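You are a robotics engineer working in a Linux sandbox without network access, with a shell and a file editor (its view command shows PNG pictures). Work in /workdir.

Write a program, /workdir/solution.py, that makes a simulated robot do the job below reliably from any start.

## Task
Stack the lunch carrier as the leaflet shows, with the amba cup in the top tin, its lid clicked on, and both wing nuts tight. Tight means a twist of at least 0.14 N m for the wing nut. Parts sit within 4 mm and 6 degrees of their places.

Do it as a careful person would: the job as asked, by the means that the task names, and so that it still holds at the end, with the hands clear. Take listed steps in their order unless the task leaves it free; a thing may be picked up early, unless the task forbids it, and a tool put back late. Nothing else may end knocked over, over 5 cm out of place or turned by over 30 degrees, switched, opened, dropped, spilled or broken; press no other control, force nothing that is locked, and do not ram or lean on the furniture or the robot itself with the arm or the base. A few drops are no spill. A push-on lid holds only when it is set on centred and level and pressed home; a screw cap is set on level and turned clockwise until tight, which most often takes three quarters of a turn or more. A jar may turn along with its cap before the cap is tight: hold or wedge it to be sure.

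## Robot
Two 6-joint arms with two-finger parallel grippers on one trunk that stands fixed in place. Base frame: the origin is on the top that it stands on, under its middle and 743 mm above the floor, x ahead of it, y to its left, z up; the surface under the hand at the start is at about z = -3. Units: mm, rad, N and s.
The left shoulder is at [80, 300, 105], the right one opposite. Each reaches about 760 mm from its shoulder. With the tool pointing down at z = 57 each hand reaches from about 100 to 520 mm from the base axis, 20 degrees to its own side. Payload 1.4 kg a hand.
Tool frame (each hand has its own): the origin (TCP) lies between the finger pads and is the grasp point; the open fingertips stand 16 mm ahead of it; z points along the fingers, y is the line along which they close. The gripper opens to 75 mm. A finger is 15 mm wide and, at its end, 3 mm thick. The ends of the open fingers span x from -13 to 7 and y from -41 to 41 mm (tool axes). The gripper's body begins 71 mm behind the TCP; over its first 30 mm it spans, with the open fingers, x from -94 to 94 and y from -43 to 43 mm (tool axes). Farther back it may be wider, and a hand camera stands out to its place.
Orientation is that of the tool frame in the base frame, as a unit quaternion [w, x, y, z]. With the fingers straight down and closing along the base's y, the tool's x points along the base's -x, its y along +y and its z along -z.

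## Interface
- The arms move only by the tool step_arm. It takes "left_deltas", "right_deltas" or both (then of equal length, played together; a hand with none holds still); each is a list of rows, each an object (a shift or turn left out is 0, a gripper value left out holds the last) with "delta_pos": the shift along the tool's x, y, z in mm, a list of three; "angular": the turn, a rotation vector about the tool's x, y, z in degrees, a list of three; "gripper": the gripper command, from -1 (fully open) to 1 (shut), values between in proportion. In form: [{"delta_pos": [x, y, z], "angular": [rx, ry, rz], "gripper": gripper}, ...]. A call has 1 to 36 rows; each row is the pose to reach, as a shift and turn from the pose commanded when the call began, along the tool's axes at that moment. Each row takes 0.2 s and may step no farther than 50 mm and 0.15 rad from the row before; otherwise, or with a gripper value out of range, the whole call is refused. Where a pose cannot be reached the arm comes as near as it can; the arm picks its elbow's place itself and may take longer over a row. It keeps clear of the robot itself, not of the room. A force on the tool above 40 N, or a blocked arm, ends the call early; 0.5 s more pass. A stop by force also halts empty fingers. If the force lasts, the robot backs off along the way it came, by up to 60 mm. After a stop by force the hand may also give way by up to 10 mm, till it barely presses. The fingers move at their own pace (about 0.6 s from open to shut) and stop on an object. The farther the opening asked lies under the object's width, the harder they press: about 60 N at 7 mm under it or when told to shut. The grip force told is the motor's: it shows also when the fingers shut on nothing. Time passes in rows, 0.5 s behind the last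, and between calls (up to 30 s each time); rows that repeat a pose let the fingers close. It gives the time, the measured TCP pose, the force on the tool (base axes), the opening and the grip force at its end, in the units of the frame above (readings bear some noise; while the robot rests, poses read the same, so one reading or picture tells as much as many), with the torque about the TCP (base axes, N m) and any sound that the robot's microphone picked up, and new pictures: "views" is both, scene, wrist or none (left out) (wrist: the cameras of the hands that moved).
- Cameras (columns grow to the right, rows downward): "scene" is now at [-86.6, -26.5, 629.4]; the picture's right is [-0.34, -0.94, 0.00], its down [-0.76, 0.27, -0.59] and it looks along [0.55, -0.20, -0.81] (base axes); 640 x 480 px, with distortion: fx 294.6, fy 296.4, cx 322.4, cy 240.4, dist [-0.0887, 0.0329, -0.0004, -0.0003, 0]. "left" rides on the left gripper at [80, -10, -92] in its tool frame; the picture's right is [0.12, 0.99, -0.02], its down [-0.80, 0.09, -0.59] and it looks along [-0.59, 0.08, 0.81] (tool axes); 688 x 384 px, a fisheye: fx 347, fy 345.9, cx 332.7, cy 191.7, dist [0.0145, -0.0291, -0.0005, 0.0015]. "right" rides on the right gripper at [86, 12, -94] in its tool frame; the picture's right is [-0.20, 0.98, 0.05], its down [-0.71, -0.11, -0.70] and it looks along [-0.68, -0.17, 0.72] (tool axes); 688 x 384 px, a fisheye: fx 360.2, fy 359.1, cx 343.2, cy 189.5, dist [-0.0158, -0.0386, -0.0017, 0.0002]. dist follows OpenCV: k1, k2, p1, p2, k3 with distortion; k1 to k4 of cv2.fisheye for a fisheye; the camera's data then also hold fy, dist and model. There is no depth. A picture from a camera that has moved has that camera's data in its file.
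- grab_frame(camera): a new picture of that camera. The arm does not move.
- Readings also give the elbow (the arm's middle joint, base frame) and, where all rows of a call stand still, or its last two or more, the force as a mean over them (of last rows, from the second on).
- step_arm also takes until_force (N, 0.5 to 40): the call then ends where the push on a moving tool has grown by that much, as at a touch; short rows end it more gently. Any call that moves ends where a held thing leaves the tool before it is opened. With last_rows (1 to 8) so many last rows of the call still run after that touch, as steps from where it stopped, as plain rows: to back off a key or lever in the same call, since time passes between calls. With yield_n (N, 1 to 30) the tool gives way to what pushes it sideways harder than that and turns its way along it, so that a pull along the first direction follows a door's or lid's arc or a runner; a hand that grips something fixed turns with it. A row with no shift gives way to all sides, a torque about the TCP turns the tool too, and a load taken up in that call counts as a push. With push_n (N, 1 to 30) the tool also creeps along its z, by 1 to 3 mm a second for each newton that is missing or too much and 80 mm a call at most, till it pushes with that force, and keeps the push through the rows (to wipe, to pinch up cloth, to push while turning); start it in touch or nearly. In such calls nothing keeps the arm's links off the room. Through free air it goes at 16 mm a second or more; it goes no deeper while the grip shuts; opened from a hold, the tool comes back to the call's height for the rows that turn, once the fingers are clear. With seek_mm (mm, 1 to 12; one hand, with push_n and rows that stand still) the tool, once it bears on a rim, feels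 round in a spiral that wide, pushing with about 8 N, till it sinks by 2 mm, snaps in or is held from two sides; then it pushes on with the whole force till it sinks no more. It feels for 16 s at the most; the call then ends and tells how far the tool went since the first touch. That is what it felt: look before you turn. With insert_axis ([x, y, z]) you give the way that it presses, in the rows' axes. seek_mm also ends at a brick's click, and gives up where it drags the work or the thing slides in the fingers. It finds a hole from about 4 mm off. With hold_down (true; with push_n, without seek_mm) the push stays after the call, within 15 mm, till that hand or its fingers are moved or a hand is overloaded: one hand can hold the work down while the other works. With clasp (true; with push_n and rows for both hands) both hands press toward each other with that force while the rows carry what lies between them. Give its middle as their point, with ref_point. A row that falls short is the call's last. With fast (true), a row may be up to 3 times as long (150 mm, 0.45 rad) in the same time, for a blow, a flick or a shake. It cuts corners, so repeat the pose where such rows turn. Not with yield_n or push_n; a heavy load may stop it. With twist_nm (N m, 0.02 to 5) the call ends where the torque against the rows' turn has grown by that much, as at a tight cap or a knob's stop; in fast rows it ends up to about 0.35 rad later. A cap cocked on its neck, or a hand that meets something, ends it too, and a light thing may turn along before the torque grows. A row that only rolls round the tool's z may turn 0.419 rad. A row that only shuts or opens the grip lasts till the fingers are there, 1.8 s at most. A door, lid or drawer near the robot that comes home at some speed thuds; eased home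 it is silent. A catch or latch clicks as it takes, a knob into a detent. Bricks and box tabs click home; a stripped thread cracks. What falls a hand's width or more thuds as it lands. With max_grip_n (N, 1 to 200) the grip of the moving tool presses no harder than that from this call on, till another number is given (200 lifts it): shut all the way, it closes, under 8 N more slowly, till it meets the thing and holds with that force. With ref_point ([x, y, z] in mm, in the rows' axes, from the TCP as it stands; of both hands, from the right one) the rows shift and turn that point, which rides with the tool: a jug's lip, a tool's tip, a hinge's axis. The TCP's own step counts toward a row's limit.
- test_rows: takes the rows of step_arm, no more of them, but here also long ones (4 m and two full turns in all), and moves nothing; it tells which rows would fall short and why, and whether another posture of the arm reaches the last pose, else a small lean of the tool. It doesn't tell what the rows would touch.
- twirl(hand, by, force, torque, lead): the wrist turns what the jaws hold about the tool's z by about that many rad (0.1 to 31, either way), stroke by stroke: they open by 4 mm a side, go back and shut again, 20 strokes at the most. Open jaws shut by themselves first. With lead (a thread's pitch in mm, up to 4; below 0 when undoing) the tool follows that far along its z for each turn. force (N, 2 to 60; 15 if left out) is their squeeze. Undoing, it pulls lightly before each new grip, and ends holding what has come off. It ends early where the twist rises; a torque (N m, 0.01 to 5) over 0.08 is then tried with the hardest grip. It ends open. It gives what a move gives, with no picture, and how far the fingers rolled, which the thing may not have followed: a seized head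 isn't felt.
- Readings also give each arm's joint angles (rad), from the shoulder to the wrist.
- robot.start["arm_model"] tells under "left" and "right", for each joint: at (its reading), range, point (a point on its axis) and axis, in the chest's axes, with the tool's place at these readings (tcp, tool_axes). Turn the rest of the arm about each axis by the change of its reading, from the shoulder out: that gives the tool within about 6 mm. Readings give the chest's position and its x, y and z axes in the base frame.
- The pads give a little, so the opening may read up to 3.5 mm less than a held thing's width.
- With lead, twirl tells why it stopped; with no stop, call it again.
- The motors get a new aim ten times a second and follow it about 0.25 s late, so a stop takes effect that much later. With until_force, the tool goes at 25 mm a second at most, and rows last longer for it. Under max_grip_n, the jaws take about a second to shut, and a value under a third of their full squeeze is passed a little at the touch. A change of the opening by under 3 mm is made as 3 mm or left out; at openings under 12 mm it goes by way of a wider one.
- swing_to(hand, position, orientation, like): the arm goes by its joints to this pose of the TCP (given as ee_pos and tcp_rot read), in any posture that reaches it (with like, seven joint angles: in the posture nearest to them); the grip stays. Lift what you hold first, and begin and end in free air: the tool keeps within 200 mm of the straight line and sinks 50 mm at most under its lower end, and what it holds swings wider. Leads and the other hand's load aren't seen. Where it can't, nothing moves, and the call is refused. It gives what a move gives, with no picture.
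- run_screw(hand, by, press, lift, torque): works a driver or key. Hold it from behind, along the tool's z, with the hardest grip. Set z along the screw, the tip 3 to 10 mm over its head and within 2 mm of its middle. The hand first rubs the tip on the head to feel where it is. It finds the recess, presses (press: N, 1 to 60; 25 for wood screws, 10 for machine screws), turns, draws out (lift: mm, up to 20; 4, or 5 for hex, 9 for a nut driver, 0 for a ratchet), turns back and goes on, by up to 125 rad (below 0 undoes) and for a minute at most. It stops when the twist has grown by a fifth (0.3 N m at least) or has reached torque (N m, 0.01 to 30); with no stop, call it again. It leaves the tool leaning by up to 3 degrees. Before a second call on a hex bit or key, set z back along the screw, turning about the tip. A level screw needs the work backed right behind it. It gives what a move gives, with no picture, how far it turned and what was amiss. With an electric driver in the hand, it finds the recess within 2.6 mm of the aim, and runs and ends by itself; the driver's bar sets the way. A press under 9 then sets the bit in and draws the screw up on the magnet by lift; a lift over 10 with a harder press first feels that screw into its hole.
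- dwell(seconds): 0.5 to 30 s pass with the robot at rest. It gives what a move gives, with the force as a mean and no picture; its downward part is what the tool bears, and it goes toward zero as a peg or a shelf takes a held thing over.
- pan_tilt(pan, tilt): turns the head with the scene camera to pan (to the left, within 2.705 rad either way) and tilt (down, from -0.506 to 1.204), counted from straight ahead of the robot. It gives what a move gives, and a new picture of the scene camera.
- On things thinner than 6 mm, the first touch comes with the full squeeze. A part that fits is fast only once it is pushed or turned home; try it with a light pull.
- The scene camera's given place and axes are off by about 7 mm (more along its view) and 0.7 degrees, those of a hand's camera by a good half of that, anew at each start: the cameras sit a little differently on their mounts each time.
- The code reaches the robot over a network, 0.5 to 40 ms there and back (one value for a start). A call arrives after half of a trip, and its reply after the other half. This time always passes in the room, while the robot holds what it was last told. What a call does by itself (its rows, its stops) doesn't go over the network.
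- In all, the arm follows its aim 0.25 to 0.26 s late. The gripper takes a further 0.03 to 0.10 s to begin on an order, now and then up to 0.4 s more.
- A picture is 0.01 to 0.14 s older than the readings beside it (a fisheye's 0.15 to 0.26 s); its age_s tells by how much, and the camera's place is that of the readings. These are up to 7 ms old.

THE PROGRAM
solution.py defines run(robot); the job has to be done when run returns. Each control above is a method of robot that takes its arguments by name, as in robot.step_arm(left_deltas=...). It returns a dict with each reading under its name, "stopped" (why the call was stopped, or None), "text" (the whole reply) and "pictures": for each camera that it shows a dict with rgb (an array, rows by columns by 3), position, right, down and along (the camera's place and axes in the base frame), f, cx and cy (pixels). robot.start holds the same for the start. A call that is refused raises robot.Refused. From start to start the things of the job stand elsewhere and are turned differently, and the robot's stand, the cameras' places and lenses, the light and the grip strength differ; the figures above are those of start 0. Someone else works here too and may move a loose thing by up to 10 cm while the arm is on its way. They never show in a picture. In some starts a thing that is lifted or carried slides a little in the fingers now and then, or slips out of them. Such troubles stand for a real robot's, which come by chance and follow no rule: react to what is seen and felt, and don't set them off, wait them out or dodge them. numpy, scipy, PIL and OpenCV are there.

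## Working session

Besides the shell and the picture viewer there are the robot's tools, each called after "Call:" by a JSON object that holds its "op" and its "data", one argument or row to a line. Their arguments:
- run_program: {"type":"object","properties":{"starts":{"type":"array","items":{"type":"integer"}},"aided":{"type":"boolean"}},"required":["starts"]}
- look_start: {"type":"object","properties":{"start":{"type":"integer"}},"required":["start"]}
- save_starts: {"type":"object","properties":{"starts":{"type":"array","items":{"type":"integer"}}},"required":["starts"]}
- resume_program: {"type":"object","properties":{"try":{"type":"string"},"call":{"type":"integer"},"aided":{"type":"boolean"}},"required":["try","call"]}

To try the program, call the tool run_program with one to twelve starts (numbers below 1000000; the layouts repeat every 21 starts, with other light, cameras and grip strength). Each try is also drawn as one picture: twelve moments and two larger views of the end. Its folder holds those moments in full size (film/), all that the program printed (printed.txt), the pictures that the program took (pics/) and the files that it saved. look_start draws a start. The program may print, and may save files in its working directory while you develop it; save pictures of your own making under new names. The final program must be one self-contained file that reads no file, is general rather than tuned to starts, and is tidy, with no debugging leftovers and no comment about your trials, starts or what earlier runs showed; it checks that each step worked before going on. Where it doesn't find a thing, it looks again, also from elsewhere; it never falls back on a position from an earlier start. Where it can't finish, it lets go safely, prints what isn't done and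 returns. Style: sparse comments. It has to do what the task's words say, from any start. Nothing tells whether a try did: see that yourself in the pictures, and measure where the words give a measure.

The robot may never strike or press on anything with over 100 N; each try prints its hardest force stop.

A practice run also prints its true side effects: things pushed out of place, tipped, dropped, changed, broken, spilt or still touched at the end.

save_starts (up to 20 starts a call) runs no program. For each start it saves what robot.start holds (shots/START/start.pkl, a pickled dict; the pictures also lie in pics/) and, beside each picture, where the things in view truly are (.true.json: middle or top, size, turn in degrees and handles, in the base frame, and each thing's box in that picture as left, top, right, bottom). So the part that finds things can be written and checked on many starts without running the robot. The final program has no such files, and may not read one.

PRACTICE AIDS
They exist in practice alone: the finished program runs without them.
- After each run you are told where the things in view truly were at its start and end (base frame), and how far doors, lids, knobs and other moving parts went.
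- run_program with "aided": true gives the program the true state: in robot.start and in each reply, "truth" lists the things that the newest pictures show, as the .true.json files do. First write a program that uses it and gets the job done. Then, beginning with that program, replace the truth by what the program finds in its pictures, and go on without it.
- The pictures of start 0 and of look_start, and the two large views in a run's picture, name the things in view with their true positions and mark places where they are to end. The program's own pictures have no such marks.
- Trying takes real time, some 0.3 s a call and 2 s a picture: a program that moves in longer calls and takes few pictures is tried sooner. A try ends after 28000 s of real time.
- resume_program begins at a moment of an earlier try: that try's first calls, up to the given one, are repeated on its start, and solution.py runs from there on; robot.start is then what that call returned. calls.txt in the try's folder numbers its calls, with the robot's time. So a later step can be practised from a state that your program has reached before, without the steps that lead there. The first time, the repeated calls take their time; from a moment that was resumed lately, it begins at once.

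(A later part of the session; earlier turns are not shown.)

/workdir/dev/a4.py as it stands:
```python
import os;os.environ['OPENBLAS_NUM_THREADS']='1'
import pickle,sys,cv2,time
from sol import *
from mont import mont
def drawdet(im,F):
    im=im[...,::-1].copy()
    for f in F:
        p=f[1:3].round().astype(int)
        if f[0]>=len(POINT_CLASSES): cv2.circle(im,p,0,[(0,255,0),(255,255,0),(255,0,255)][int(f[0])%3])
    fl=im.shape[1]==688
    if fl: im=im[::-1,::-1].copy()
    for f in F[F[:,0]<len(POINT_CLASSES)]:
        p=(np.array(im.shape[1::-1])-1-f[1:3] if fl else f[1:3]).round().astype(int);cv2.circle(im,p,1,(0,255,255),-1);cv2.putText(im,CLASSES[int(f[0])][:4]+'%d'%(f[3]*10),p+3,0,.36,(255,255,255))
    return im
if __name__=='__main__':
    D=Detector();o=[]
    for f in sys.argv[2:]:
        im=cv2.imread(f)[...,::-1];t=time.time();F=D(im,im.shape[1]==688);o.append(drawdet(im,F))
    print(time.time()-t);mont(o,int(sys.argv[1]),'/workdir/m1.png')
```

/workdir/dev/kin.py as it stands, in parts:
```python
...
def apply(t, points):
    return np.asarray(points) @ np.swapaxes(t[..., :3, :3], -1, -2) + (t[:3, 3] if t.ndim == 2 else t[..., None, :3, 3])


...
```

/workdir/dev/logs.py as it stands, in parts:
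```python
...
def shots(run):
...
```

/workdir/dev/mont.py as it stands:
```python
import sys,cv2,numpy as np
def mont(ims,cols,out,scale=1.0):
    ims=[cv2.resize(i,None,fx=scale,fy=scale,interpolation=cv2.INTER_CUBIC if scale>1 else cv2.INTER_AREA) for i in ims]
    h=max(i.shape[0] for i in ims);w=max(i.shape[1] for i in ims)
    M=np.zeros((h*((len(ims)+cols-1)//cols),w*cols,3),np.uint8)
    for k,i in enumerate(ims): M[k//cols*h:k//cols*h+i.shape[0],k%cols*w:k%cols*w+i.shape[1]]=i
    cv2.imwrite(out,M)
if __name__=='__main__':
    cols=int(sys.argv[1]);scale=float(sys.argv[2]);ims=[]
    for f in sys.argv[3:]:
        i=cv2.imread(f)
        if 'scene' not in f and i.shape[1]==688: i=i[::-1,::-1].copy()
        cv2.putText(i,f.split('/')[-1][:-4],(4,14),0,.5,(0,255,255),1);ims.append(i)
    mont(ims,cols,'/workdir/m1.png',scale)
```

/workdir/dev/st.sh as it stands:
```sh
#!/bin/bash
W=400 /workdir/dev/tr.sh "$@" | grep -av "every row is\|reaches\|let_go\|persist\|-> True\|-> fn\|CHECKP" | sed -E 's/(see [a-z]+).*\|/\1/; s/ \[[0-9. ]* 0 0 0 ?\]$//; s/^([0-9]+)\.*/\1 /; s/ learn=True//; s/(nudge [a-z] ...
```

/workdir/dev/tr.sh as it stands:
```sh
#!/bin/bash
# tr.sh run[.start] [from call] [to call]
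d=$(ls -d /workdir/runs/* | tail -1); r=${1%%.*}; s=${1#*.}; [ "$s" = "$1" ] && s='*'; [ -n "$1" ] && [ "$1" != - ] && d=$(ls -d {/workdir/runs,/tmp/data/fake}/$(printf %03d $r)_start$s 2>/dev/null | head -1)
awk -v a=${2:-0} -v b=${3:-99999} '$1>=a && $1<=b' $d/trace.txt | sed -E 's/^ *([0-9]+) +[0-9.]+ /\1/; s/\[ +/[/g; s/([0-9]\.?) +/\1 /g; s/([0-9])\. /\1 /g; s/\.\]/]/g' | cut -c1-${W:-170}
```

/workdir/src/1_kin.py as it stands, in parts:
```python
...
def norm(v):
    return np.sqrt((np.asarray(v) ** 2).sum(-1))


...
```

```bash
cd /workdir/src; cat 9_job.py
```

```text
# The job

def awkwardness(site):
    """Under 4 where both hands can build the carrier and turn its nuts."""
    off = (site[..., :2, 3] - SWEET_SPOT) / (35, 50)
    return (off ** 2).sum(-1) + (wrap(bearing(site[..., :3, 0]) - np.pi / 2, np.pi) / 0.3) ** 2


def levelled(place):
    return pose(place[:3, 3], rot(2, bearing(place[:3, 0])))


class Job(Handler):
    TIGHT = 0.25
    STROKE_GAP = 44

    def __init__(self, robot):
        super().__init__(robot)
        self.twists, self.steadying = {name: [] for name in NUTS}, None

    def upright(self, name):
        return levelled(self.world.pose(name))

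    def seat(self, name):
        return pose(np.array([SEATS[name].x, 0, SEATS[name].z]) * self.world.scale)

    def goal(self, name, above=0.0):
        return levelled(self.world.pose(SEATS[name].base) @ raised(above) @ self.seat(name))

    def entry(self, name):
        return (SEATS[name].entry - SEATS[name].z) * self.world.scale

    def hover(self, name):
        return self.entry(name) + (50 if name in ("cup", "lid") else 20)

    def seat_scores(self, name):
        return {hand: self.grip_scores(name, hand, self.goal(name), self.hover(name), True).max(-1) for hand in SIDE}

    def site_gap(self, name, sites):
        """From the part to the frame standing at these sites, as seen from above."""
        points = apply(inv(sites) @ self.world.pose(name), PARTS[name].shell * self.world.scale)
        return PARTS["frame"].distance(points * (1, 1, 0)).min(-1)

    def crowding(self, site):
        """What lies on this site, or so near that no hand could take it from beside the growing stack."""
        world, names = self.world, []
        with world.supposing():
            world.lay("frame", site[:3, 3], bearing(site[:3, 0]), 1, 0.01)
            for name in ("block", *SEATS):
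                if name in world.parent:
                    gap = self.site_gap(name, site)
                    if gap < (40 if name in NUTS else 10) or gap < 150 and name in SEATS and not self.at_hand(name, 18):
                        names.append(name)
                if name in SEATS:
                    world.put(name, SEATS[name].base, self.seat(name), spread(1, 0.01))
        return names

    def place_frame(self):
        """Have the frame stand between the arms, a rod toward each; make room there if need be."""
        world = self.world
        x, y, yaw = np.mgrid[270:381:22, -80:81:20, 1.12:2.1:0.225].reshape(3, -1)
        bearable = 4
        for _ in range(10):
            sites = pose(np.c_[x, y, np.full(len(x), world.table)], rot(2, yaw))
            sites = sites[awkwardness(sites) < 3.6]
            gaps = {name: self.site_gap(name, sites) for name in world.parent if name != "frame"}
            loose = [name for name in SEATS if name in gaps and self.at_hand(name, 18)]
            costs = awkwardness(sites) + sum(np.interp(gap, (19, 20, 80), (10, 1.5, 0)) * (1 if name in loose else 20)
                                             for name, gap in gaps.items())
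            here, best = self.upright("frame"), costs.argmin()
            stays = awkwardness(here) < bearable and "block" not in self.crowding(here)
            in_the_way = self.crowding(here) if stays else [name for name in gaps if gaps[name][best] < 20]
            in_the_way = [name for name in in_the_way if name in loose]
            if in_the_way:
                self.fetch_away(in_the_way[0])
            elif stays:
                return
            else:
                sites, costs = (table[np.min(list(gaps.values()), 0) >= 20] for table in (sites, costs))
                stops = self.free_places("frame", (SWEET_SPOT + here[:2, 3]) / 2, 150)
                self.shift("frame", np.vstack([sites, stops]), np.r_[200 - 2 * costs, 100 - awkwardness(stops)])
                bearable = min(bearable + 0.7, 6)
                self.rig.park_both()
                if self.rig.face(world.pose("frame")[:3, 3])["frame"] < 1:
                    raise Trouble("the frame is not to be seen")
        raise Trouble("the frame finds no place")

    def fetch_away(self, name):
        self.persist(name, partial(self.stage, name, dict.fromkeys(SIDE, 0)))

    def guides(self, name):
        """The points of a part that have to meet the frame's."""
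        if name in TINS + ("handle",):
            z = EAR_Z - EAR_HALF if name in TINS else 0
            return np.array([(ROD_X, 0, z), (-ROD_X, 0, z)]) * self.world.scale
        return np.zeros((1, 3))

    def offsets(self, name, place):
        guides = self.guides(name)
        return min((apply(self.world.pose(name), guides) - apply(place, ends) for ends in (guides, guides[::-1])),
                   key=np.linalg.norm)

    def sits(self, name):
        off = self.offsets(name, self.goal(name))
        level = self.world.pose(name)[2, 2] > np.cos(0.1)
        return level and norm(off[:, :2]).max() < 4 * len(off) and abs(off[:, 2].mean()) < 3.5

    def watch(self, hand, point, tools, elevation, sights=()):
        """Bring the other hand's camera to bear on the point while this hand passes through the tool poses."""
        helper, world = OTHER[hand], self.world
        postures = world.joints(hand, tools)
        postures = np.vstack([postures[joint_room(postures) > -0.1], world.q[hand]])
        sights = [point - (tools[0] @ world.mount[hand])[:3, 3], *sights]
        with suppress(NoWay):
            self.rig.go_and_see(helper, point, 150, elevation, sights, postures)

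    def study(self, name, hand, target, anew=False):
        """Look at the held part over its guides from two sides with the other hand, and leave that hand watching."""
        rig, world, entry, helper = self.rig, self.world, self.entry(name), OTHER[hand]
        low, high = (0.15, 0.55), (0.75, 1.2)
        sights = [target(0)[:3, 1]] * (len(self.guides(name)) - 1)
        world.doubt("frame", on_table(3, 0.03))
        world.doubt(name, spread(2, 0.04))
        views = [high] if name in ("cup", "cap", "lid") else [low] * 4 if name in NUTS else [high, low]
        for count, elevation in enumerate(views):
            tools = np.array([target(z) for z in (entry + 4, self.hover(name), entry / 2, 0)]) @ world.relative(hand, name)
            point = min(apply(target(entry + 9), self.guides(name)), key=lambda guide: norm(guide - arm_base(helper)))
            if anew or count and name in NUTS:
                sights.append(point - world.camera(helper)[:3, 3])
            self.watch(hand, point, tools, elevation, sights)
            if rig.look(helper)[name] > 0.8 and count:
                break
        rig.look(hand)
        self.check_hold(name, hand)

    def align(self, name, hand, target):
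        """Look and nudge until the held part's guides stand over their places; target gives the part's pose."""
        rig, world = self.rig, self.world
        centre = pose(self.guides(name).mean(0))
        tolerance = spread((0.5, 0.5, 1.5), (0.03, 0.03, 0.008 if len(self.guides(name)) > 1 else 0.2))
        for within in (*np.arange(0.8, 1.4, 0.05), 2, 3, 4):
            world.doubt(name, spread(0.15, 0.003))
            rig.look(hand, OTHER[hand])
            self.check_hold(name, hand)
            off = self.offsets(name, target())
            if norm(off[:, :2]).max() < within and np.abs(off[:, 2]).max() < within + 1.5:
                return
            rig.nudge(hand, step_between(world.pose(name) @ centre, target() @ centre),
                      (world.pose(name) @ centre)[:3, 3], tolerance)
        raise Trouble("the %s does not come over its place" % name)

    def present(self, name, hand):
        """Hold the part just over its guides, in view of both hands. Gives its pose at any height over the seat."""
        rig, world = self.rig, self.world
        entry, start = self.entry(name), self.hover(name)
        spin = self.best_turn(name, hand, self.goal(name), GRIPS[name].seat_turns, (0, entry / 2, start))

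        def target(above):
            return self.goal(name, above) @ spin

        for _ in range(3):
            rig.travel(hand, target(start) @ world.relative(hand, name))
            world.doubt("frame", on_table(3, 0.03))
            world.doubt(name, spread(2, 0.04))
            rig.look("scene", hand)
            self.check_hold(name, hand)
            if norm(self.offsets(name, target(start))).max() < 25:
                break
        self.study(name, hand, target)
        for above in (16, 12, 8):
            self.bring(name, hand, target(entry + above), mm=6, learn=True)
        return target

    def entered(self, name, hand, target, depth):
        self.world.doubt("frame", spread((0.5, 0.5, 0.1), 0.004))
        self.world.doubt(name, spread(0.5, 0.02))
        self.rig.look(hand, OTHER[hand])
        off = self.offsets(name, target(self.entry(name)))
        return off[:, 2].max() < -depth and norm(off[:, :2]).max() < 2 + 2 * len(off)

    def feel_round(self, name, hand, place, radius):
        """Circle and twist a little while bearing lightly on the guides."""
        time = np.arange(33)
        size = np.interp(time, (0, 4, 28, 32), (0.5, 1.5, radius, 0))
        twist = 0.015 * (len(self.guides(name)) - 1) * size * np.sin(0.8 * time)
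        places = pose(rot(2, 0.52 * time)[..., 0] * size[:, None]) @ place @ spun(twist)
        self.rig.follow(hand, self.world.joints(hand, places @ self.world.relative(hand, name)))

    def engage(self, name, hand, target, attempt):
        """Try once to start the held part on its guides; tells whether it went on."""
        entry = self.entry(name)
        inside = max(entry - 7, -2) - min(attempt, 2)
        depth = 0 if name == "lid" else 1.5 if name in NUTS and attempt > 1 else 2.5
        entered = partial(self.entered, name, hand, target, depth)
        self.align(name, hand, partial(target, entry + 4))
        self.bring(name, hand, target(inside), mm=3)
        if not entered():
            self.feel_round(name, hand, target(inside), 2.8 + 1.5 * (attempt % 2))
        if name in NUTS and entered():
            self.study(name, hand, target)
        return entered()

    def insert(self, name, hand):
        rig, world = self.rig, self.world
        target, entry = self.present(name, hand), self.entry(name)
        grip = world.relative(hand, name)
        for attempt in range(7):
            if self.engage(name, hand, target, attempt):
                break
            tool = target(0) @ world.relative(hand, name)
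            if (norm(step_between(target(0) @ grip, tool)[3:]) > 0.2
                    and self.space.fits(hand, tool[None], 0.02, cargo=False) < 0):
                raise Trouble("the %s has turned in the fingers" % name)
            self.bring(name, hand, target(entry + 8), mm=5)
            if attempt % 2:
                self.study(name, hand, target, anew=True)
        else:
            raise Trouble("the %s does not go on" % name)
        for height in [*np.arange(entry - 25, 8, -25), 4, -2]:
            if height < entry - 9:
                self.bring(name, hand, target(height), mm=6)
                world.doubt("frame", spread((1, 1, 0.1), (0.005, 0.005, 0.02)))
                world.doubt(name, spread(0.5, 0.02))
                rig.look(hand, OTHER[hand])
        self.release(name, hand, SEATS[name].base)
        world.settle("frame", 2, 0.02)
        if name in NUTS:
            world.thread(name)
        rig.withdraw(hand, UP)
        rig.look(hand, OTHER[hand])
        if rig.heard("thud"):
            raise Trouble("the %s fell" % name)

    def stack(self, name):
        world = self.world
        if world.parent[name] != SEATS[name].base or not self.sits(name):
            if name == "cap":
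                self.clear_cap()
            hand = self.take(name, self.seat_scores(name))
            self.rig.face(self.goal(name)[:3, 3])
            self.rig.sounds = ""
            self.insert(name, hand)
        if not self.sits(name):
            raise Trouble("the %s does not sit in its place" % name)

    def clear_cap(self):
        """Take away a nut that lies on the cap, or in the way to it."""
        world = self.world
        for nut in (nut for nut in NUTS if world.parent.get(nut) == "table"):
            if world.on_cap(apply(world.pose(nut), 8 * UP)) or world.gap_between(nut, "cap") < 60 and not self.at_hand("cap"):
                self.fetch_away(nut)

    def press_cap(self):
        """Press the middle of the cap with the fingertips, harder and harder until it snaps on."""
        rig, world = self.rig, self.world
        headings, leans = np.arange(24) * np.pi / 12, np.arange(0, 0.8, 0.08)[:, None]
        tips = pose(9.4 * world.scale * UP, aim(headings, leans)) @ pose((-4, 0, -16))
        place = world.pose("cap")[:3, 3]
        hand = min(SIDE, key=lambda hand: norm(world.pose(hand)[:3, 3] - place))
        clear = np.min([self.space.fits(hand, pose(place + lift * UP) @ tips, 0.15, gap=14, skip=("cap", "cup"))
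                        for lift in (0, 25)], 0)
        tip = tips[np.unravel_index((np.minimum(clear, 10) - 20 * leans).argmax(), clear.shape)]

        def target(above):
            return pose(world.pose("cap")[:3, 3] + above * UP) @ tip

        rig.jaws(hand, 14)
        rig.travel(hand, target(25), margin=8)
        rig.look(hand, OTHER[hand])
        self.close_in(hand, partial(target, 5), (hand, OTHER[hand]))
        rig.slide(hand, target(-2), 3)
        for force in (8, 14, 20, 26, 32):
            snapped = rig.heard("snap", "click")
            rig.push(hand, -force * UP)
            if snapped:
                break
        rig.follow(hand, world.q[hand][None])
        rig.withdraw(hand, UP)
        world.doubt("cap", spread(2, 0.05))
        rig.look(hand, OTHER[hand])

    def close_cup(self):
        self.stack("cap")
        self.press_cap()
        if not self.rig.heard("snap", "click"):
            raise Trouble("the cap has not clicked on")

    def strokes(self, name, hand):
        """Grips on a nut by lean and by heading in steps of five degrees, and how far each can be turned."""
        headings, leans = -np.arange(72) * np.pi / 36, np.arange(0.4, 0.9, 0.08)[:, None]
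        grips = pose(13 * self.world.scale * UP, aim(headings, leans)) @ raised(-9)
        tools = self.upright(name) @ grips
        clear = self.space.fits(hand, tools, 0.07, gap=self.STROKE_GAP, skip=(name,)) > 1
        clear &= joint_room(self.world.joints(hand, raised(16) @ tools)) > 0.02
        return grips, np.cumprod([np.roll(clear, -i, 1) for i in range(25)], 0)[1:].sum(0) * np.pi / 36

    def steady(self, name):
        """Hold the carrier by an ear across from the nut, so that it cannot turn along. Tells the free hand."""
        rig, world = self.rig, self.world
        rig.park_both()
        hand = nearer_hand((world.pose("frame") - world.pose(name))[:3, 3])
        grips = spun(np.pi * (SEATS[name].x < 0)) @ EAR_GRIP.tools(world.scale)[:, 0]
        gap = EAR_GRIP.width + EAR_GRIP.spare
        clear = np.min([self.space.fits(hand, self.upright("frame") @ grips @ raised(-back), gap=gap) for back in (0, 45)], 0)
        grip = grips[(np.minimum(clear, 3) - EAR_GRIP.cost - self.space.rng.random(len(grips))).argmax()]

        def target(back):
            return self.upright("frame") @ grip @ raised(-back)

        rig.travel(hand, target(45), gap)
        self.watch(hand, target(-10)[:3, 3], np.array([target(0)]), (0.3, 0.9))
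        for back in (22, 10):
            world.doubt("frame", on_table(2, 0.03))
            rig.look(*SIDE)
            rig.slide(hand, target(back))
        self.close_in(hand, partial(target, 0), SIDE)
        self.steadying = hand
        if not 2 < rig.jaws(hand, 0, max_grip_n=EAR_GRIP.force) < EAR_GRIP.width + 5:
            raise Trouble("the fingers missed the carrier's ear")
        world.doubt("frame", on_table(2, 0.03))
        rig.look(*SIDE)
        rig.go_and_see(OTHER[hand], apply(world.pose(name), 10 * UP), 160, (0.4, 0.8))
        world.doubt(name, spread((0, 0, 1), (0, 0, 0.3)))
        rig.look(OTHER[hand])
        return OTHER[hand]

    def let_go(self):
        hand, self.steadying = self.steadying, None
        if hand:
            self.rig.jaws(hand, EAR_GRIP.width + EAR_GRIP.spare)
            self.rig.withdraw(hand, -self.world.pose(hand)[:3, 2])
            self.world.settle("frame", 3, 0.04)

    def wind(self, name, hand, axis, angle):
        """Turn the gripped nut clockwise, in steps that shorten as the twist grows. Tells whether it came tight."""
        rig, world, twists = self.rig, self.world, self.twists[name]
        start, done, high = inv(axis) @ world.pose(hand), 0.0, 0
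        while done < angle - 0.02 or high:
            limit = self.TIGHT + np.clip(np.median([0.09, *twists]), 0.06, 0.14)
            step = np.clip((limit - max([0, *twists[-2:]])) / 0.6, 0.06, 0.45)
            step = min(step, max(angle - done, 0.04))
            tools = axis @ spun(-np.linspace(done, done + step, int(step / 0.1) + 2)[1:]) @ start
            twists.append(rig.follow(hand, world.joints(hand, tools), rest=3)[hand + "_moment"][2])
            done, high = done + step, (high + 1) * (twists[-1] > limit)
            if high == 2:
                return True
        return False

    def stroke(self, name, hand):
        """Grip the nut across its wings or its hub and turn it on. Tells whether it came tight."""
        rig, world = self.rig, self.world
        grips, sweeps = (table[:, ::18] for table in self.strokes(name, hand))
        best = np.unravel_index((sweeps - 0.02 * np.arange(len(sweeps))[:, None]).argmax(), sweeps.shape)
        if sweeps[best] < 0.15:
            raise Trouble("no room to turn the %s" % name)
        start = raised(16) @ self.upright(name) @ grips[best]
        rig.travel(hand, start, self.STROKE_GAP, margin=5 if norm((start - world.pose(hand))[:3, 3]) < 25 else 15)
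        rig.look(hand)
        self.close_in(hand, lambda: self.upright(name) @ grips[best], (hand,))
        axis = self.upright(name)
        try:
            if rig.jaws(hand, 0, max_grip_n=200) < 7:
                world.doubt(name, spread((0, 0, 1), (0, 0, 0.5)))
                raise Trouble("the fingers missed the %s" % name)
            world.attach(name, hand, spread(1.5, 0.1))
            return self.wind(name, hand, axis, sweeps[best])
        finally:
            world.thread(name)
            rig.follow(hand, world.q[hand][None])
            rig.jaws(hand, self.STROKE_GAP)
            rig.withdraw(hand, UP, 16)
            world.doubt("frame", spread((2, 2, 0.3), (0.008, 0.008, 0.03)))
            rig.look(*SIDE)

    def tighten(self, name):
        """Run the nut down until two fresh grips in a row find it tight, on the handle."""
        if self.world.parent[name] != "frame":
            self.twists[name] = []
            self.stack(name)
        hand, tight = self.steady(name), 0
        for _ in range(45):
            tight = (tight + 1) * self.stroke(name, hand)
            if tight >= 2 and self.world.relative(name, "handle")[2, 3] < 7.5 + tight / 2:
                return self.let_go()
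        raise Trouble("the %s does not come tight" % name)

    def recover(self):
        """After trouble: find out what became of a held part, and clear the hands."""
        rig, world = self.rig, self.world
        self.let_go()
        for hand in SIDE:
            name = world.held(hand)
            off = norm((world.pose(name) - self.goal(name))[:2, 3]) if name in SEATS else np.inf
            if name and self.holds(name, hand):
                if off < 40:
                    rig.withdraw(hand, UP, (self.goal(name, self.entry(name) + 20) - world.pose(name))[2, 3])
                rig.park(OTHER[hand])
                self.put_aside(name, hand)
            elif name:
                if off < 40:
                    yaw = bearing(world.relative(name, SEATS[name].base)[:3, 0])
                    world.put(name, SEATS[name].base, self.seat(name) @ spun(yaw), spread(3, (0.05, 0.05, 0.5)))
                else:
                    world.settle(name, 30, 0.5)
                rig.jaws(hand, self.opening(name) - 4)
                rig.withdraw(hand, -world.pose(hand)[:3, 2] if name == "frame" else UP)
        rig.park_both()
        self.sweep()

    def locate(self, name, trouble):
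        """Make sure where the part is, before a step and after trouble with it."""
        world = self.world
        if name in world.parent and world.parent[name] != "table":
            if not trouble or self.twists.get(name):
                return
            for far, mm in ((160, 2), (220, 10), (190, 25)):
                world.doubt(name, spread((mm, mm, mm / 3 + 1), mm / 80 + 0.03))
                if self.inspect(self.goal(name, 15)[:3, 3], far, (0.6, 1.1))[name] > 0.8:
                    return
        elif name in world.parent and not isinstance(trouble, Lost):
            self.rig.face(world.pose(name)[:3, 3])
            if name in SMALL:
                self.confirm(name)
            return
        self.search(name)

    def persist(self, name, action):
        """Do a step, starting it over from a fresh look where it goes wrong."""
        trouble, self.failed = None, []
        for _ in range(14):
            try:
                if trouble:
                    self.recover()
                self.locate(name, trouble)
                for _ in range(20):
                    with suppress(Barred):
                        return action()
                return action()
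            except Trouble as error:
                trouble = error
        raise trouble

    def review(self):
        """With the hands clear, see that the carrier stands as built."""
        self.rig.park_both()
        if self.rig.face(self.goal("handle")[:3, 3])["handle"] < 1:
            raise Trouble("the finished carrier is not to be seen")

    def steps(self):
        yield "finding the parts", self.survey
        yield "standing the frame within reach", partial(self.persist, "frame", self.place_frame)
        for name in SEATS:
            fit = self.close_cup if name == "cap" else partial(self.stack, name)
            yield "fitting the " + name, partial(self.persist, name, fit)
            if name in NUTS:
                yield "tightening the " + name, partial(self.persist, name, partial(self.tighten, name))
        yield "checking the carrier", self.review


def run(robot):
    job = Job(robot)
    steps = dict(job.steps())
    try:
        for title in list(steps):
            steps[title]()
            del steps[title]
        print("The carrier is stacked and both wing nuts are tight.")
    except Exception as trouble:
        print("Stopped: %s. Not done: %s." % (trouble, ", ".join(steps)))
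        for _ in range(3):
            with suppress(Trouble, robot.Refused):
                return job.recover()
```

```bash
cd /workdir/dev; cat picks.py; python3 picks.py 41 | cut -c1-120
```

```text
"""picks.py BATCH.. : at each closing on a loose nut: where its wing is believed in the tool frame"""
from logs import *
import re
np.set_printoptions(precision=1,suppress=True,floatmode='fixed');o=[]
for f in sorted(sum((glob.glob('/tmp/data/logs/%03d_*'%int(b)) for b in sys.argv[1:]),[])):
    tag=os.path.basename(f)[:-4];T=open('/workdir/runs/%s/trace.txt'%tag).read();Z=None
    for m in re.finditer(r'pick ((?:second )?nut) (left|right)(?:(?!TROUBLE)(?s:.))*?(\d+) +[\d.]+ \.*jaws \w+ 0 max_grip_n=40(?s:.*?)-> ([-\d.]+)',T):
        Z=Z or shots(tag.replace('_start','.'));name,hand,n=m[1],m[2],int(m[3]);s=[s for s in Z if s['n']<=n and s['cam']==hand][-1];sc=s['scale'];H=s['poses'][hand];P=s['poses'][name]
        w=apply(inv(H)@P,WING_Z*sc*UP);t=min((t for t in s['truth'] if t['name']=='wing nut'),key=lambda t:norm(t['centre']-P[:3,3]),default=None)
        low=apply(H,np.array([(x,y,16) for x in(-6.5,7) for y in(-23,23)]))[:,2].min()-s['table'];a=[x for x in Z if x['n']>n+2 and x['cam']==hand][0];w2=apply(inv(a['poses'][hand])@a['poses'].get(name,np.eye(4)),WING_Z*sc*UP)
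        o.append((-H[2,2],'%s@%d dip%.2f xz%+.1f w%s wz%.1f low%.1f tilt%d/%s gap%s%s'%(tag[9:],n,-H[2,2],H[2,0],w,apply(P,WING_Z*sc*UP)[2]-s['table'],low,np.degrees(np.arccos(P[2,2])),t and t['tilt'],m[4],' MISS' if float(m[4])<8 else ' after%s'%w2[::2])))
for _,l in sorted(o): print(l)
288@699 dip0.49 xz-0.9 w[11.4 -1.5 19.6] wz14.9 low20.0 tilt68/0 gap0 MISS
288@726 dip0.55 xz-0.8 w[ 3.9 -0.2 12.3] wz15.4 low10.6 tilt54/0 gap0 MISS
291@645 dip0.72 xz-0.7 w[ 2.8 -4.9 16.8] wz6.9 low2.2 tilt86/90 gap9.4 after[ 4.4 13.1]
279@613 dip0.73 xz-0.7 w[ 2.8  0.2 13.7] wz8.7 low4.2 tilt88/90 gap0 MISS
276@828 dip0.73 xz-0.7 w[ 6.2  3.9 19.2] wz6.1 low7.5 tilt89/90 gap13.2 after[ 0.3 15.7]
279@657 dip0.74 xz-0.7 w[ 3.4 -0.5 14.8] wz8.8 low5.5 tilt88/90 gap6.2 MISS
279@636 dip0.74 xz-0.7 w[ 3.7 -0.1 16.0] wz8.8 low6.4 tilt88/90 gap0 MISS
276@397 dip0.74 xz-0.7 w[ 2.4  4.0 11.0] wz9.4 low2.3 tilt88/90 gap0 MISS
288@809 dip0.75 xz-0.7 w[ 3.3  4.2 14.0] wz9.3 low5.3 tilt89/90 gap13.6 after[3.1 9.4]
288@787 dip0.76 xz-0.7 w[ 0.7 -0.4 13.7] wz9.7 low3.8 tilt92/90 gap0 MISS
276@801 dip0.76 xz-0.6 w[ 4.4  0.5 16.9] wz6.6 low5.3 tilt86/90 gap0 MISS
279@590 dip0.77 xz-0.6 w[ 2.8 -0.5 14.3] wz8.6 low4.5 tilt89/90 gap0 MISS
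291@565 dip0.78 xz-0.6 w[ 4.7 -0.1 18.9] wz6.0 low5.3 tilt88/90 gap31.4 after[ 3.8 13.4]
288@753 dip0.78 xz-0.4 w[-0.5 -3.6 17.1] wz14.8 low3.8 tilt52/0 gap2.9 MISS
288@672 dip0.80 xz-0.6 w[ 3.5  5.8 17.4] wz6.5 low5.4 tilt89/90 gap0 MISS
283@635 dip0.80 xz+0.6 w[-2.9 -0.4 15.7] wz7.5 low4.7 tilt88/90 gap29 after[-2.5 14.4]
280@710 dip0.82 xz-0.6 w[ 3.9 -1.1 17.2] wz7.5 low6.6 tilt90/90 gap30.1 after[ 1.1 11.9]
278@551 dip0.82 xz-0.6 w[ 3.5  0.2 16.5] wz6.6 low4.9 tilt83/90 gap29.4 after[ 1.5 11.6]
275@617 dip0.83 xz+0.6 w[-2.5 -0.3 16.0] wz6.7 low4.3 tilt90/90 gap28.1 after[-1.9 14.6]
291@591 dip0.85 xz+0.5 w[-1.6  0.2 16.6] wz7.8 low5.4 tilt83/90 gap31.4 after[ 0.3 14.7]
288@650 dip0.86 xz-0.5 w[ 1.0  0.2 15.4] wz8.3 low4.4 tilt88/90 gap0 MISS
281@1406 dip0.89 xz-0.5 w[ 0.5  0.4 13.0] wz14.7 low8.7 tilt89/90 gap30.4 after[-1.5 12.8]
276@883 dip0.89 xz+0.5 w[-3.1  0.5 18.8] wz5.5 low5.2 tilt90/90 gap29.6 after[-2.6 15.0]
282@557 dip0.90 xz-0.4 w[ 2.8 -0.6 15.6] wz6.8 low3.6 tilt93/90 gap29.2 after[ 0.8 11.5]
276@709 dip0.92 xz-0.4 w[ 5.9 -5.8 21.5] wz4.3 low7.2 tilt95/90 gap12.8 after[ 2.1 14.2]
288@589 dip0.93 xz+0.4 w[-1.8  1.1 17.5] wz5.4 low3.1 tilt100/90 gap30.2 after[-1.5 15.9]
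290@725 dip0.96 xz-0.3 w[ 2.8 -0.3 15.7] wz8.0 low6.0 tilt84/90 gap29.1 after[-2.3 12.8]
273@678 dip0.97 xz+0.2 w[-1.3 -0.4 19.0] wz3.9 low4.1 tilt92/90 gap28.6 after[ 0.2 14.7]
273@605 dip0.98 xz+0.2 w[-0.3  0.2 17.7] wz5.7 low5.3 tilt93/90 gap28.6 after[-0.6 13.1]
276@859 dip0.98 xz+0.2 w[-1.7  2.1 16.1] wz5.9 low4.0 tilt90/90 gap6.8 MISS
288@837 dip0.98 xz+0.2 w[-0.1 -0.5 13.8] wz7.5 low3.8 tilt90/90 gap30.2 after[ 0.4 12.4]
275@673 dip0.98 xz+0.2 w[-1.4 -0.1 15.4] wz6.0 low4.1 tilt97/90 gap28.3 after[-2.0 14.7]
280@50 dip0.99 xz+0.2 w[-0.2  0.0 15.3] wz7.1 low4.6 tilt94/90 gap30.1 after[ 1.9 13.3]
281@1635 dip0.99 xz-0.1 w[ 0.1  1.3 14.7] wz6.9 low3.9 tilt71/90 gap30.4 after[-1.2 13.5]
290@658 dip0.99 xz+0.1 w[-0.4 -0.1 14.6] wz7.0 low4.6 tilt94/90 gap29.3 after[-1.7 14.0]
280@736 dip0.99 xz+0.1 w[ 0.4 -0.0 15.1] wz7.3 low5.6 tilt88/90 gap29.9 after[ 0.2 14.7]
276@735 dip0.99 xz+0.1 w[-0.9 -0.6 16.4] wz5.6 low4.8 tilt92/90 gap29.6 after[ 0.8 13.1]
291@673 dip0.99 xz+0.1 w[ 0.6 -0.5 14.0] wz7.3 low4.1 tilt91/90 gap31.2 after[ 1.3 10.6]
282@645 dip0.99 xz-0.1 w[ 0.2  0.1 17.7] wz3.7 low3.7 tilt89/90 gap29.2 after[ 2.0 11.7]
280@649 dip1.00 xz+0.1 w[-0.8 -0.0 14.7] wz6.3 low3.8 tilt90/90 gap29.9 after[ 1.2 11.6]
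283@688 dip1.00 xz+0.1 w[ 1.0  0.2 15.7] wz7.6 low6.2 tilt90/90 gap29 after[-0.4 11.5]
278@647 dip1.00 xz+0.1 w[-0.6 -1.7 14.4] wz7.2 low5.0 tilt89/90 gap29.6 after[-0.6 12.0]
279@703 dip1.00 xz+0.1 w[ 0.4  0.8 12.9] wz7.7 low3.1 tilt89/90 gap28.6 after[ 0.2 12.6]
282@581 dip1.00 xz+0.1 w[-0.1  0.6 15.2] wz6.6 low4.7 tilt89/90 gap29.2 after[ 1.9 12.1]
279@86 dip1.00 xz-0.1 w[-0.8 -0.8 16.1] wz7.3 low6.5 tilt85/90 gap29 after[-2.4 13.4]
280@620 dip1.00 xz-0.0 w[ 0.1  4.9 16.0] wz6.5 low5.0 tilt87/90 gap13.3 after[-2.2 10.9]
275@697 dip1.00 xz+0.0 w[ 1.4 -0.1 15.9] wz6.2 low5.2 tilt88/90 gap28.1 after[ 1.8 12.5]
278@582 dip1.00 xz+0.0 w[ 0.6  1.6 13.7] wz7.2 low4.2 tilt87/90 gap29.6 after[-1.5 11.9]
279@679 dip1.00 xz-0.0 w[-0.5 -0.4 12.1] wz8.7 low4.3 tilt88/90 gap29 after[-0.8 11.8]
279@763 dip1.00 xz+0.0 w[ 0.0  0.5 15.0] wz6.8 low5.3 tilt91/90 gap28.8 after[-0.1 12.0]
```

```bash
cd /workdir/dev; ./st.sh 41.279 574 600 | cut -c1-220; cat view.py | head -50
```

```text
574 see scene nut[-0.9 0.5 0.9 5.9] frame[-2.9 -0.7 -0.4 0.6];574 confirm nut;574 lies_there nut;574 inspect [362.7 -193.4 -2.5] 200 sights=();574 travel L T[250 480 230]/-137 rest=1;575 go_and_see R [362.7 -193.4 -2.5] 
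"""view.py RUN COLS MODE(m model,d detections,- none; z = zoom on centre) calls..."""
from logs import *
from mont import mont
from a4 import drawdet
Z=shots(sys.argv[1]);mode=sys.argv[3];D=Detector();o=[]
want=[]
for a in sys.argv[4:]:
    if ':' in a: a=[int(x) for x in a.split(':')];want+=[s for s in Z if a[0]<=s['n']<=a[1]][::a[2] if len(a)>2 else 1]
    else: want+=[min(Z,key=lambda s:abs(s['n']-int(a)))]
for s in want:
    p=dec(s['pic']);im=p['rgb'].copy();L=Lens(p);fl=s['cam']!='scene';V=inv(s['camera']);z=2 if 'z' in mode else 1
    im=drawdet(im,D(im,fl) if 'd' in mode else np.zeros((0,5)));im=cv2.resize(im,None,fx=z,fy=z,interpolation=cv2.INTER_CUBIC)
    im=(255*(im/255)**.75).astype(np.uint8)
    def px(P):
        u=L.pixel(P);return (((L.size-1-u if fl else u)+.5)*z-.5)
    if 'm' in mode:
        for n,T in s['poses'].items():
            if n in SIDE: g=s['reply'][n+'_finger_gap'];M=np.array([(1,k*(g/2+1.3),15.5) for k in(1,-1)]);lines=[]
            else: M=np.array([q for _,q in PARTS[n].marks])*s['scale'];lines=PARTS[n].lines
            P=apply(V@T,M)
            for u in px(P[L.shows(P)]): cv2.circle(im,(u*16).astype(int),32,(0,0,255),1,cv2.LINE_AA,4)
            for _,l in lines:
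                P=apply(V@T,l[::2]*s['scale'])
                for u in px(P[L.shows(P)]): cv2.circle(im,(u*16).astype(int),6,(0,255,0),-1,cv2.LINE_AA,4)
    if z>1:
        H,W=p['rgb'].shape[:2];c=np.array([W,H]);foc=os.environ.get('F');foc=foc or next((n for n,q in s['parent'].items() if q in SIDE),s['cam'] if fl else None)
        if foc in s['poses']: c=px(apply(V@s['poses'][foc],[0,0,10.]))
        x,y=np.clip(c-[W/2,H/2],0,[W,H]).astype(int);im=im[y:y+H,x:x+W]
        if 'c' in mode: im=im[:,(W-344)//2:(W+344)//2]
    im=np.ascontiguousarray(im);cv2.putText(im,'%d %s'%(s['n'],s['cam']),(4,16),0,.55,(0,255,255));o.append(im)
mont(o,int(sys.argv[2]),'/workdir/m1.png')
```

```bash
cd /workdir/dev; F=nut python3 view.py 041.279 4 mzc 588 590 594 611 613 617 634 636 640 655 657 679; awk '$1>=580 && $1<=594' ../runs/041_start279/trace.txt | cut -c1-200
```

```text
 581  719.8 ....see left frame:1.9 nut:2.8 secon:2.3 | nut[-1.7  0.7  0.4  2.2] frame[-2.5 -1.1 -0.5  0.5]
 581  719.8 ....skimming T[ 340. -190.    7.]/170
 581  719.8 .... -> T[ 340. -190.   13.]/170
 581  719.8 ....skimming T[ 340. -190.    7.]/170
 581  719.8 .... -> T[ 340. -190.   13.]/170
 581  719.8 ....slide left T[ 327. -187.   30.]/170
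 583  721.3 ....see left frame:0.3 nut:2.5 secon:2.0 | nut[-3.1  0.3  1.1  1.9] frame[-2.4 -1.1 -0.5  0.5]
 583  721.3 ....skimming T[ 339. -190.    8.]/170
 583  721.3 .... -> T[ 339. -190.   13.]/170
 583  721.3 ....skimming T[ 339. -190.    8.]/170
 583  721.3 .... -> T[ 339. -190.   13.]/170
 583  721.3 ....slide left T[ 333. -189.   20.]/170
 585  722.8 ....see left nut:2.5 secon:2.2 | nut[-5.3  1.   1.8  2.2] frame[-2.4 -1.1 -0.5  0.5]
 585  722.8 ....skimming T[ 337. -190.    8.]/170
 585  722.8 .... -> T[ 337. -190.   13.]/170
 585  722.8 ....close_in left fn (left)
 585  722.8 .....skimming T[ 337. -190.    8.]/170
 585  722.8 ..... -> T[ 337. -190.   13.]/170
 585  722.8 .....skimming T[ 337. -190.    8.]/170
 585  722.8 ..... -> T[ 337. -190.   13.]/170
 585  722.8 .....slide left T[ 337. -190.   13.]/170 5 learn=True
 587  724.5 .....see left nut:2.5 secon:2.1 | nut[-5.6  1.1  1.7  2.2] frame[-2.4 -1.1 -0.5  0.5]
 587  724.5 .....skimming T[ 336. -190.    8.]/170
 587  724.5 ..... -> T[ 336. -190.   13.]/170
 587  724.5 .....nudge left [ 0.3  1.5 -5.9  0.   0.   0. ] [ 343.5 -192.5    9.3] [1. 1. 1. 0. 0. 0.]
 589  725.8 .....see left nut:2.3 secon:1.6 | nut[-6.6  1.2  1.8  2.7] frame[-2.4 -1.1 -0.5  0.5]
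 589  725.8 .....skimming T[ 335. -190.    9.]/170
 589  725.8 ..... -> T[ 335. -190.   13.]/170
 589  725.8 ....skimming T[ 335. -190.    9.]/170
 589  725.8 .... -> T[ 335. -190.   13.]/170
 589  725.8 ....slide left T[ 335. -190.    7.]/170 2
 590  727.5 ....jaws left 0 max_grip_n=40
 591  729.8 .... -> 0
 591  729.8 ....jaws left 45.9
 592  731.1 .... -> 46.2
 592  731.1 ....TROUBLE the fingers missed the nut
 592  731.1 .recover
 592  731.1 ..let_go
 592  731.1 ..travel left T[250. 480. 230.]/-137 rest=1
 593  741.1 ..sweep
 593  741.1 ...gaze -1.15 0.95
 594  742.6 ....see scene frame:3.6 red:1.0 green:1.4 blue:1.3 cream:1.4 lid:1.6 handl:0.5 nut:2.7 secon:2.0 block:0.3 | nut[-2.2 -1.8  1.8  2.4] frame[-2.5 -1.1 -0.5  0.4]
 594  742.6 ...gaze -0.4 0.95
```

View /workdir/m1.png

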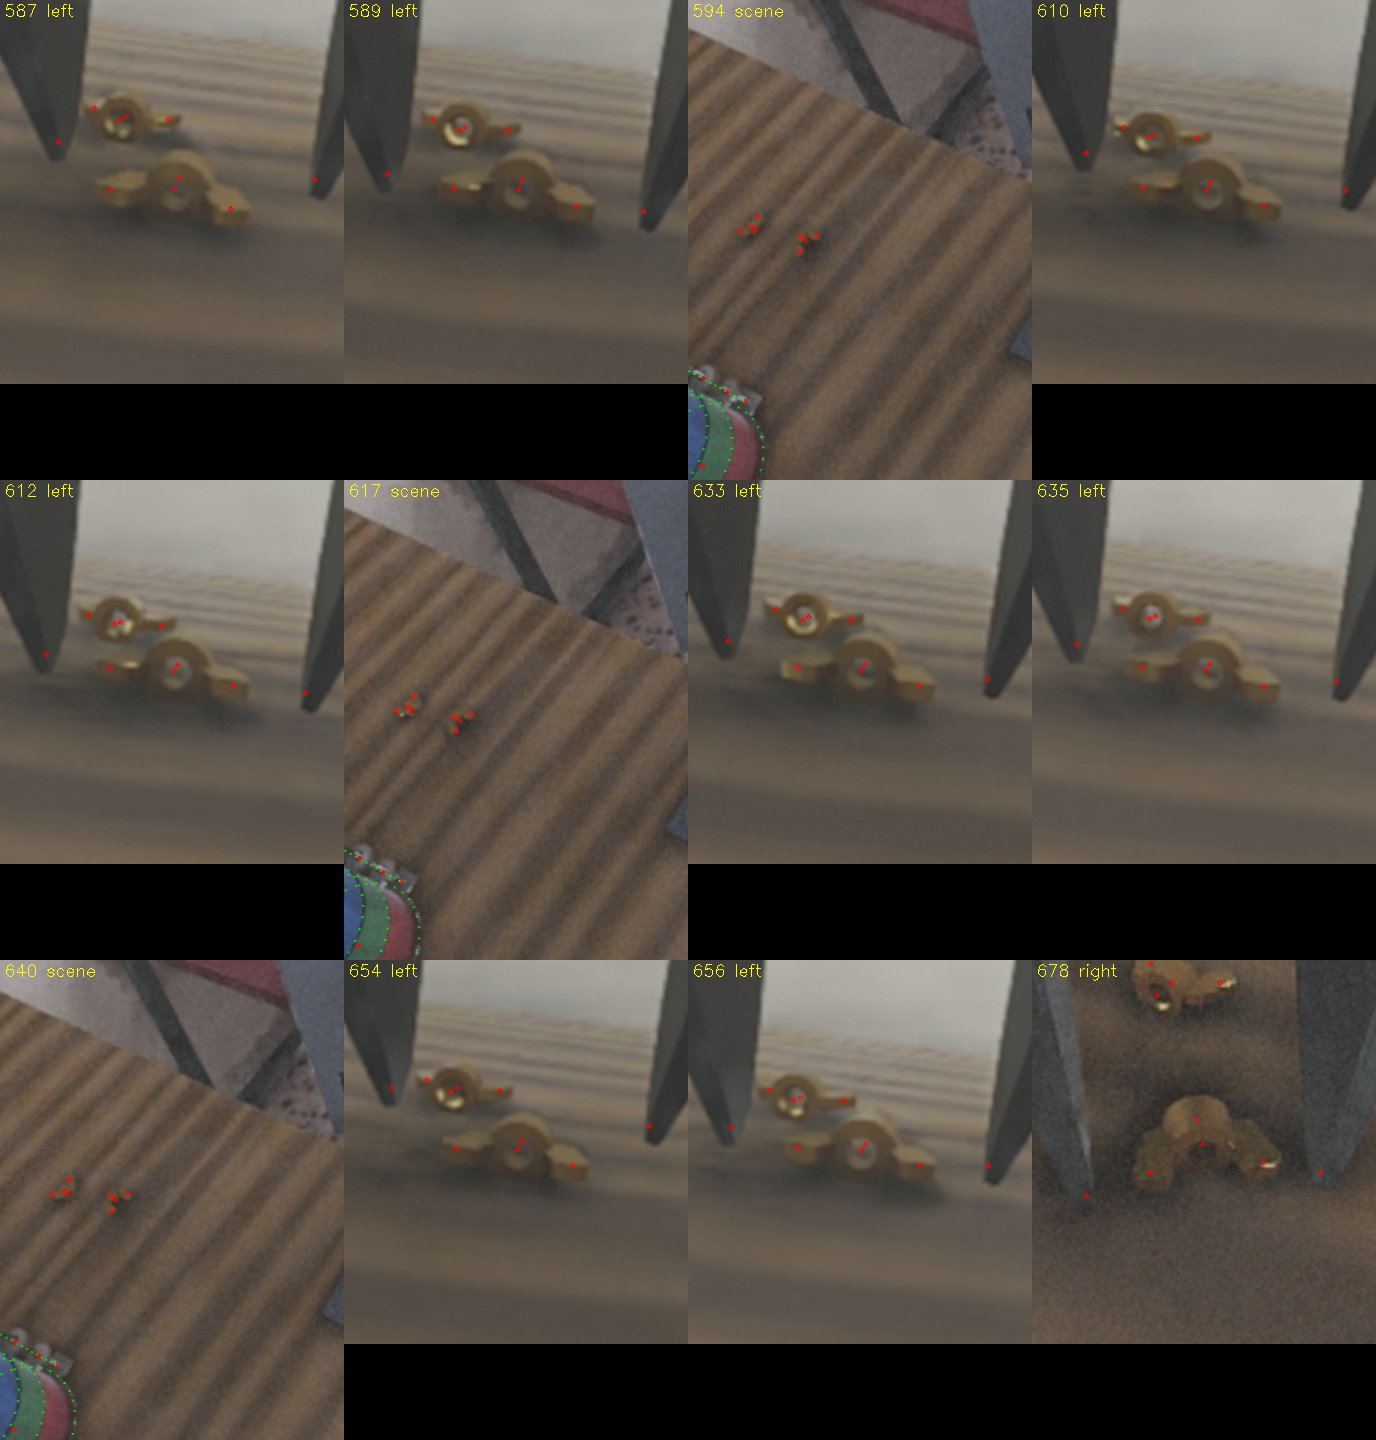

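```bash
cd /workdir/dev; grep -n -i "wing\|nut" ../src/3_parts.py; python3 - <<'EOF'
from logs import *
np.set_printoptions(precision=1,suppress=True,floatmode='fixed')
for run,name,ns in (('041.279','nut',(576,589,594,612,617,635,640,656,661)),('041.288','second nut',(649,654,671,676,698,703,725,730,752,757,786,791,808)),('041.276','second nut',(396,401,800,805,858,863))):
    Z=shots(run)
    for n in ns:
        s=min(Z,key=lambda s:abs(s['n']-n));P=s['poses'][name]
        t=min((t for t in s['truth'] if t['name']=='wing nut'),key=lambda t:norm(t['centre']-P[:3,3]),default=None)
        print(run,s['n'],s['cam'],np.array(t['centre']),t['tilt'],t.get('yaw',t.get('turn')),'bel',apply(P,8*UP),'hand',s['poses'][s['cam']][:3,3] if s['cam']!='scene' else '', 'table %.1f'%s['table'])
EOF
```

```text
3:NUTS = ("nut", "second nut")
4:SMALL = NUTS + ("cap",)
7:GRIP_Z, WING_Z = 43.0, 15.0
52:NUT = Part([("nut", (0, 0, 8)), ("hub", (0, 0, 0)), *pair("wing", 12, 0, WING_Z)], [],
69:    NUTS[0]: NUT, NUTS[1]: NUT,
041.279 577 right [ 355.0 -193.0   -3.0] 90 -102.0 bel [ 355.2 -192.3   -3.3] hand [ 339.9 -237.2   57.4] table -9.6
041.279 589 left [ 355.0 -193.0   -3.0] 90 -102.0 bel [ 349.0 -191.9   -1.2] hand [ 336.3 -189.2   11.7] table -9.7
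041.279 594 scene [ 355.0 -193.0   -3.0] 90 -102.0 bel [ 353.4 -194.9   -1.3] hand  table -9.7
041.279 612 left [ 355.0 -193.0   -3.0] 90 -102.0 bel [ 346.5 -192.3   -1.3] hand [ 333.3 -190.3   10.8] table -9.9
041.279 617 scene [ 358.0 -193.0   -3.0] 90 -103.0 bel [ 354.9 -193.8   -1.4] hand  table -9.9
041.279 635 left [ 358.0 -193.0   -3.0] 90 -103.0 bel [ 349.7 -191.9   -1.4] hand [ 335.9 -189.4   13.1] table -10.0
041.279 640 scene [ 359.0 -197.0   -3.0] 90 -100.0 bel [ 357.8 -198.2   -1.5] hand  table -10.0
041.279 656 left [ 359.0 -197.0   -3.0] 90 -100.0 bel [ 350.8 -196.7   -1.5] hand [ 337.5 -194.3   11.9] table -10.1
041.279 661 scene [ 365.0 -209.0   -3.0] 90 -61.0 bel [ 360.7 -209.4   -1.5] hand  table -10.1
041.288 649 right [ 483.0 -608.0   -2.0] 90 -131.0 bel [ 478.7 -607.2   -0.3] hand [ 467.8 -598.7   13.6] table -8.4
041.288 654 scene [ 496.0 -623.0   -2.0] 90 136.0 bel [ 478.6 -607.2   -0.3] hand  table -8.4
041.288 671 right [ 496.0 -623.0   -2.0] 90 136.0 bel [ 495.6 -626.8   -2.0] hand [ 490.8 -620.6   14.1] table -8.4
041.288 676 scene [ 552.0 -653.0    1.0] 0 -160.0 bel [ 523.3 -635.2   -1.4] hand  table -8.4
041.288 697 right [ 552.0 -653.0    1.0] 0 -160.0 bel [ 547.1 -648.7    4.1] hand [ 546.0 -643.6   26.3] table -8.3
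041.288 703 scene [ 552.0 -653.0    1.0] 0 -160.0 bel [ 547.4 -651.3    4.2] hand  table -8.3
041.288 724 right [ 552.0 -653.0    1.0] 0 -160.0 bel [ 548.8 -650.8    3.3] hand [ 548.1 -648.3   17.2] table -8.3
041.288 730 scene [ 552.0 -653.0    1.0] 0 -160.0 bel [ 550.1 -652.5    3.3] hand  table -8.3
041.288 751 right [ 552.0 -653.0    1.0] 0 -160.0 bel [ 547.6 -655.6    2.5] hand [ 549.4 -651.5   21.4] table -8.2
041.288 757 scene [ 567.0 -644.0    1.0] 0 -102.0 bel [ 559.3 -647.3    2.7] hand  table -8.2
041.288 786 right [ 543.0 -609.0   -2.0] 90 -118.0 bel [ 535.8 -605.0    1.9] hand [ 522.4 -597.8   12.6] table -8.1
041.288 791 scene [ 553.0 -616.0   -2.0] 90 -158.0 bel [ 545.5 -615.9    2.5] hand  table -8.0
041.288 808 right [ 553.0 -616.0   -2.0] 90 -158.0 bel [ 548.7 -616.1    1.3] hand [ 539.5 -613.7   14.0] table -8.0
041.276 395 right [ 622.0 -646.0   -3.0] 90 176.0 bel [ 621.9 -644.7   -0.1] hand [ 615.0 -637.1    9.8] table -9.4
041.276 401 scene [ 632.0 -646.0   -3.0] 90 -126.0 bel [ 621.9 -644.9   -0.0] hand  table -9.4
041.276 800 right [ 587.0 -580.0   -3.0] 90 -157.0 bel [ 585.4 -576.7   -3.3] hand [ 580.2 -563.6   12.8] table -9.5
041.276 805 scene [ 613.0 -617.0   -3.0] 90 110.0 bel [ 602.1 -601.9   -3.1] hand  table -9.4
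041.276 857 right [ 323.0 -335.0   -3.0] 90 -168.0 bel [ 322.7 -335.1   -3.4] hand [ 322.6 -327.1   12.8] table -9.3
041.276 863 scene [ 308.0 -347.0   -3.0] 90 -153.0 bel [ 311.2 -348.6   -3.3] hand  table -9.3
```

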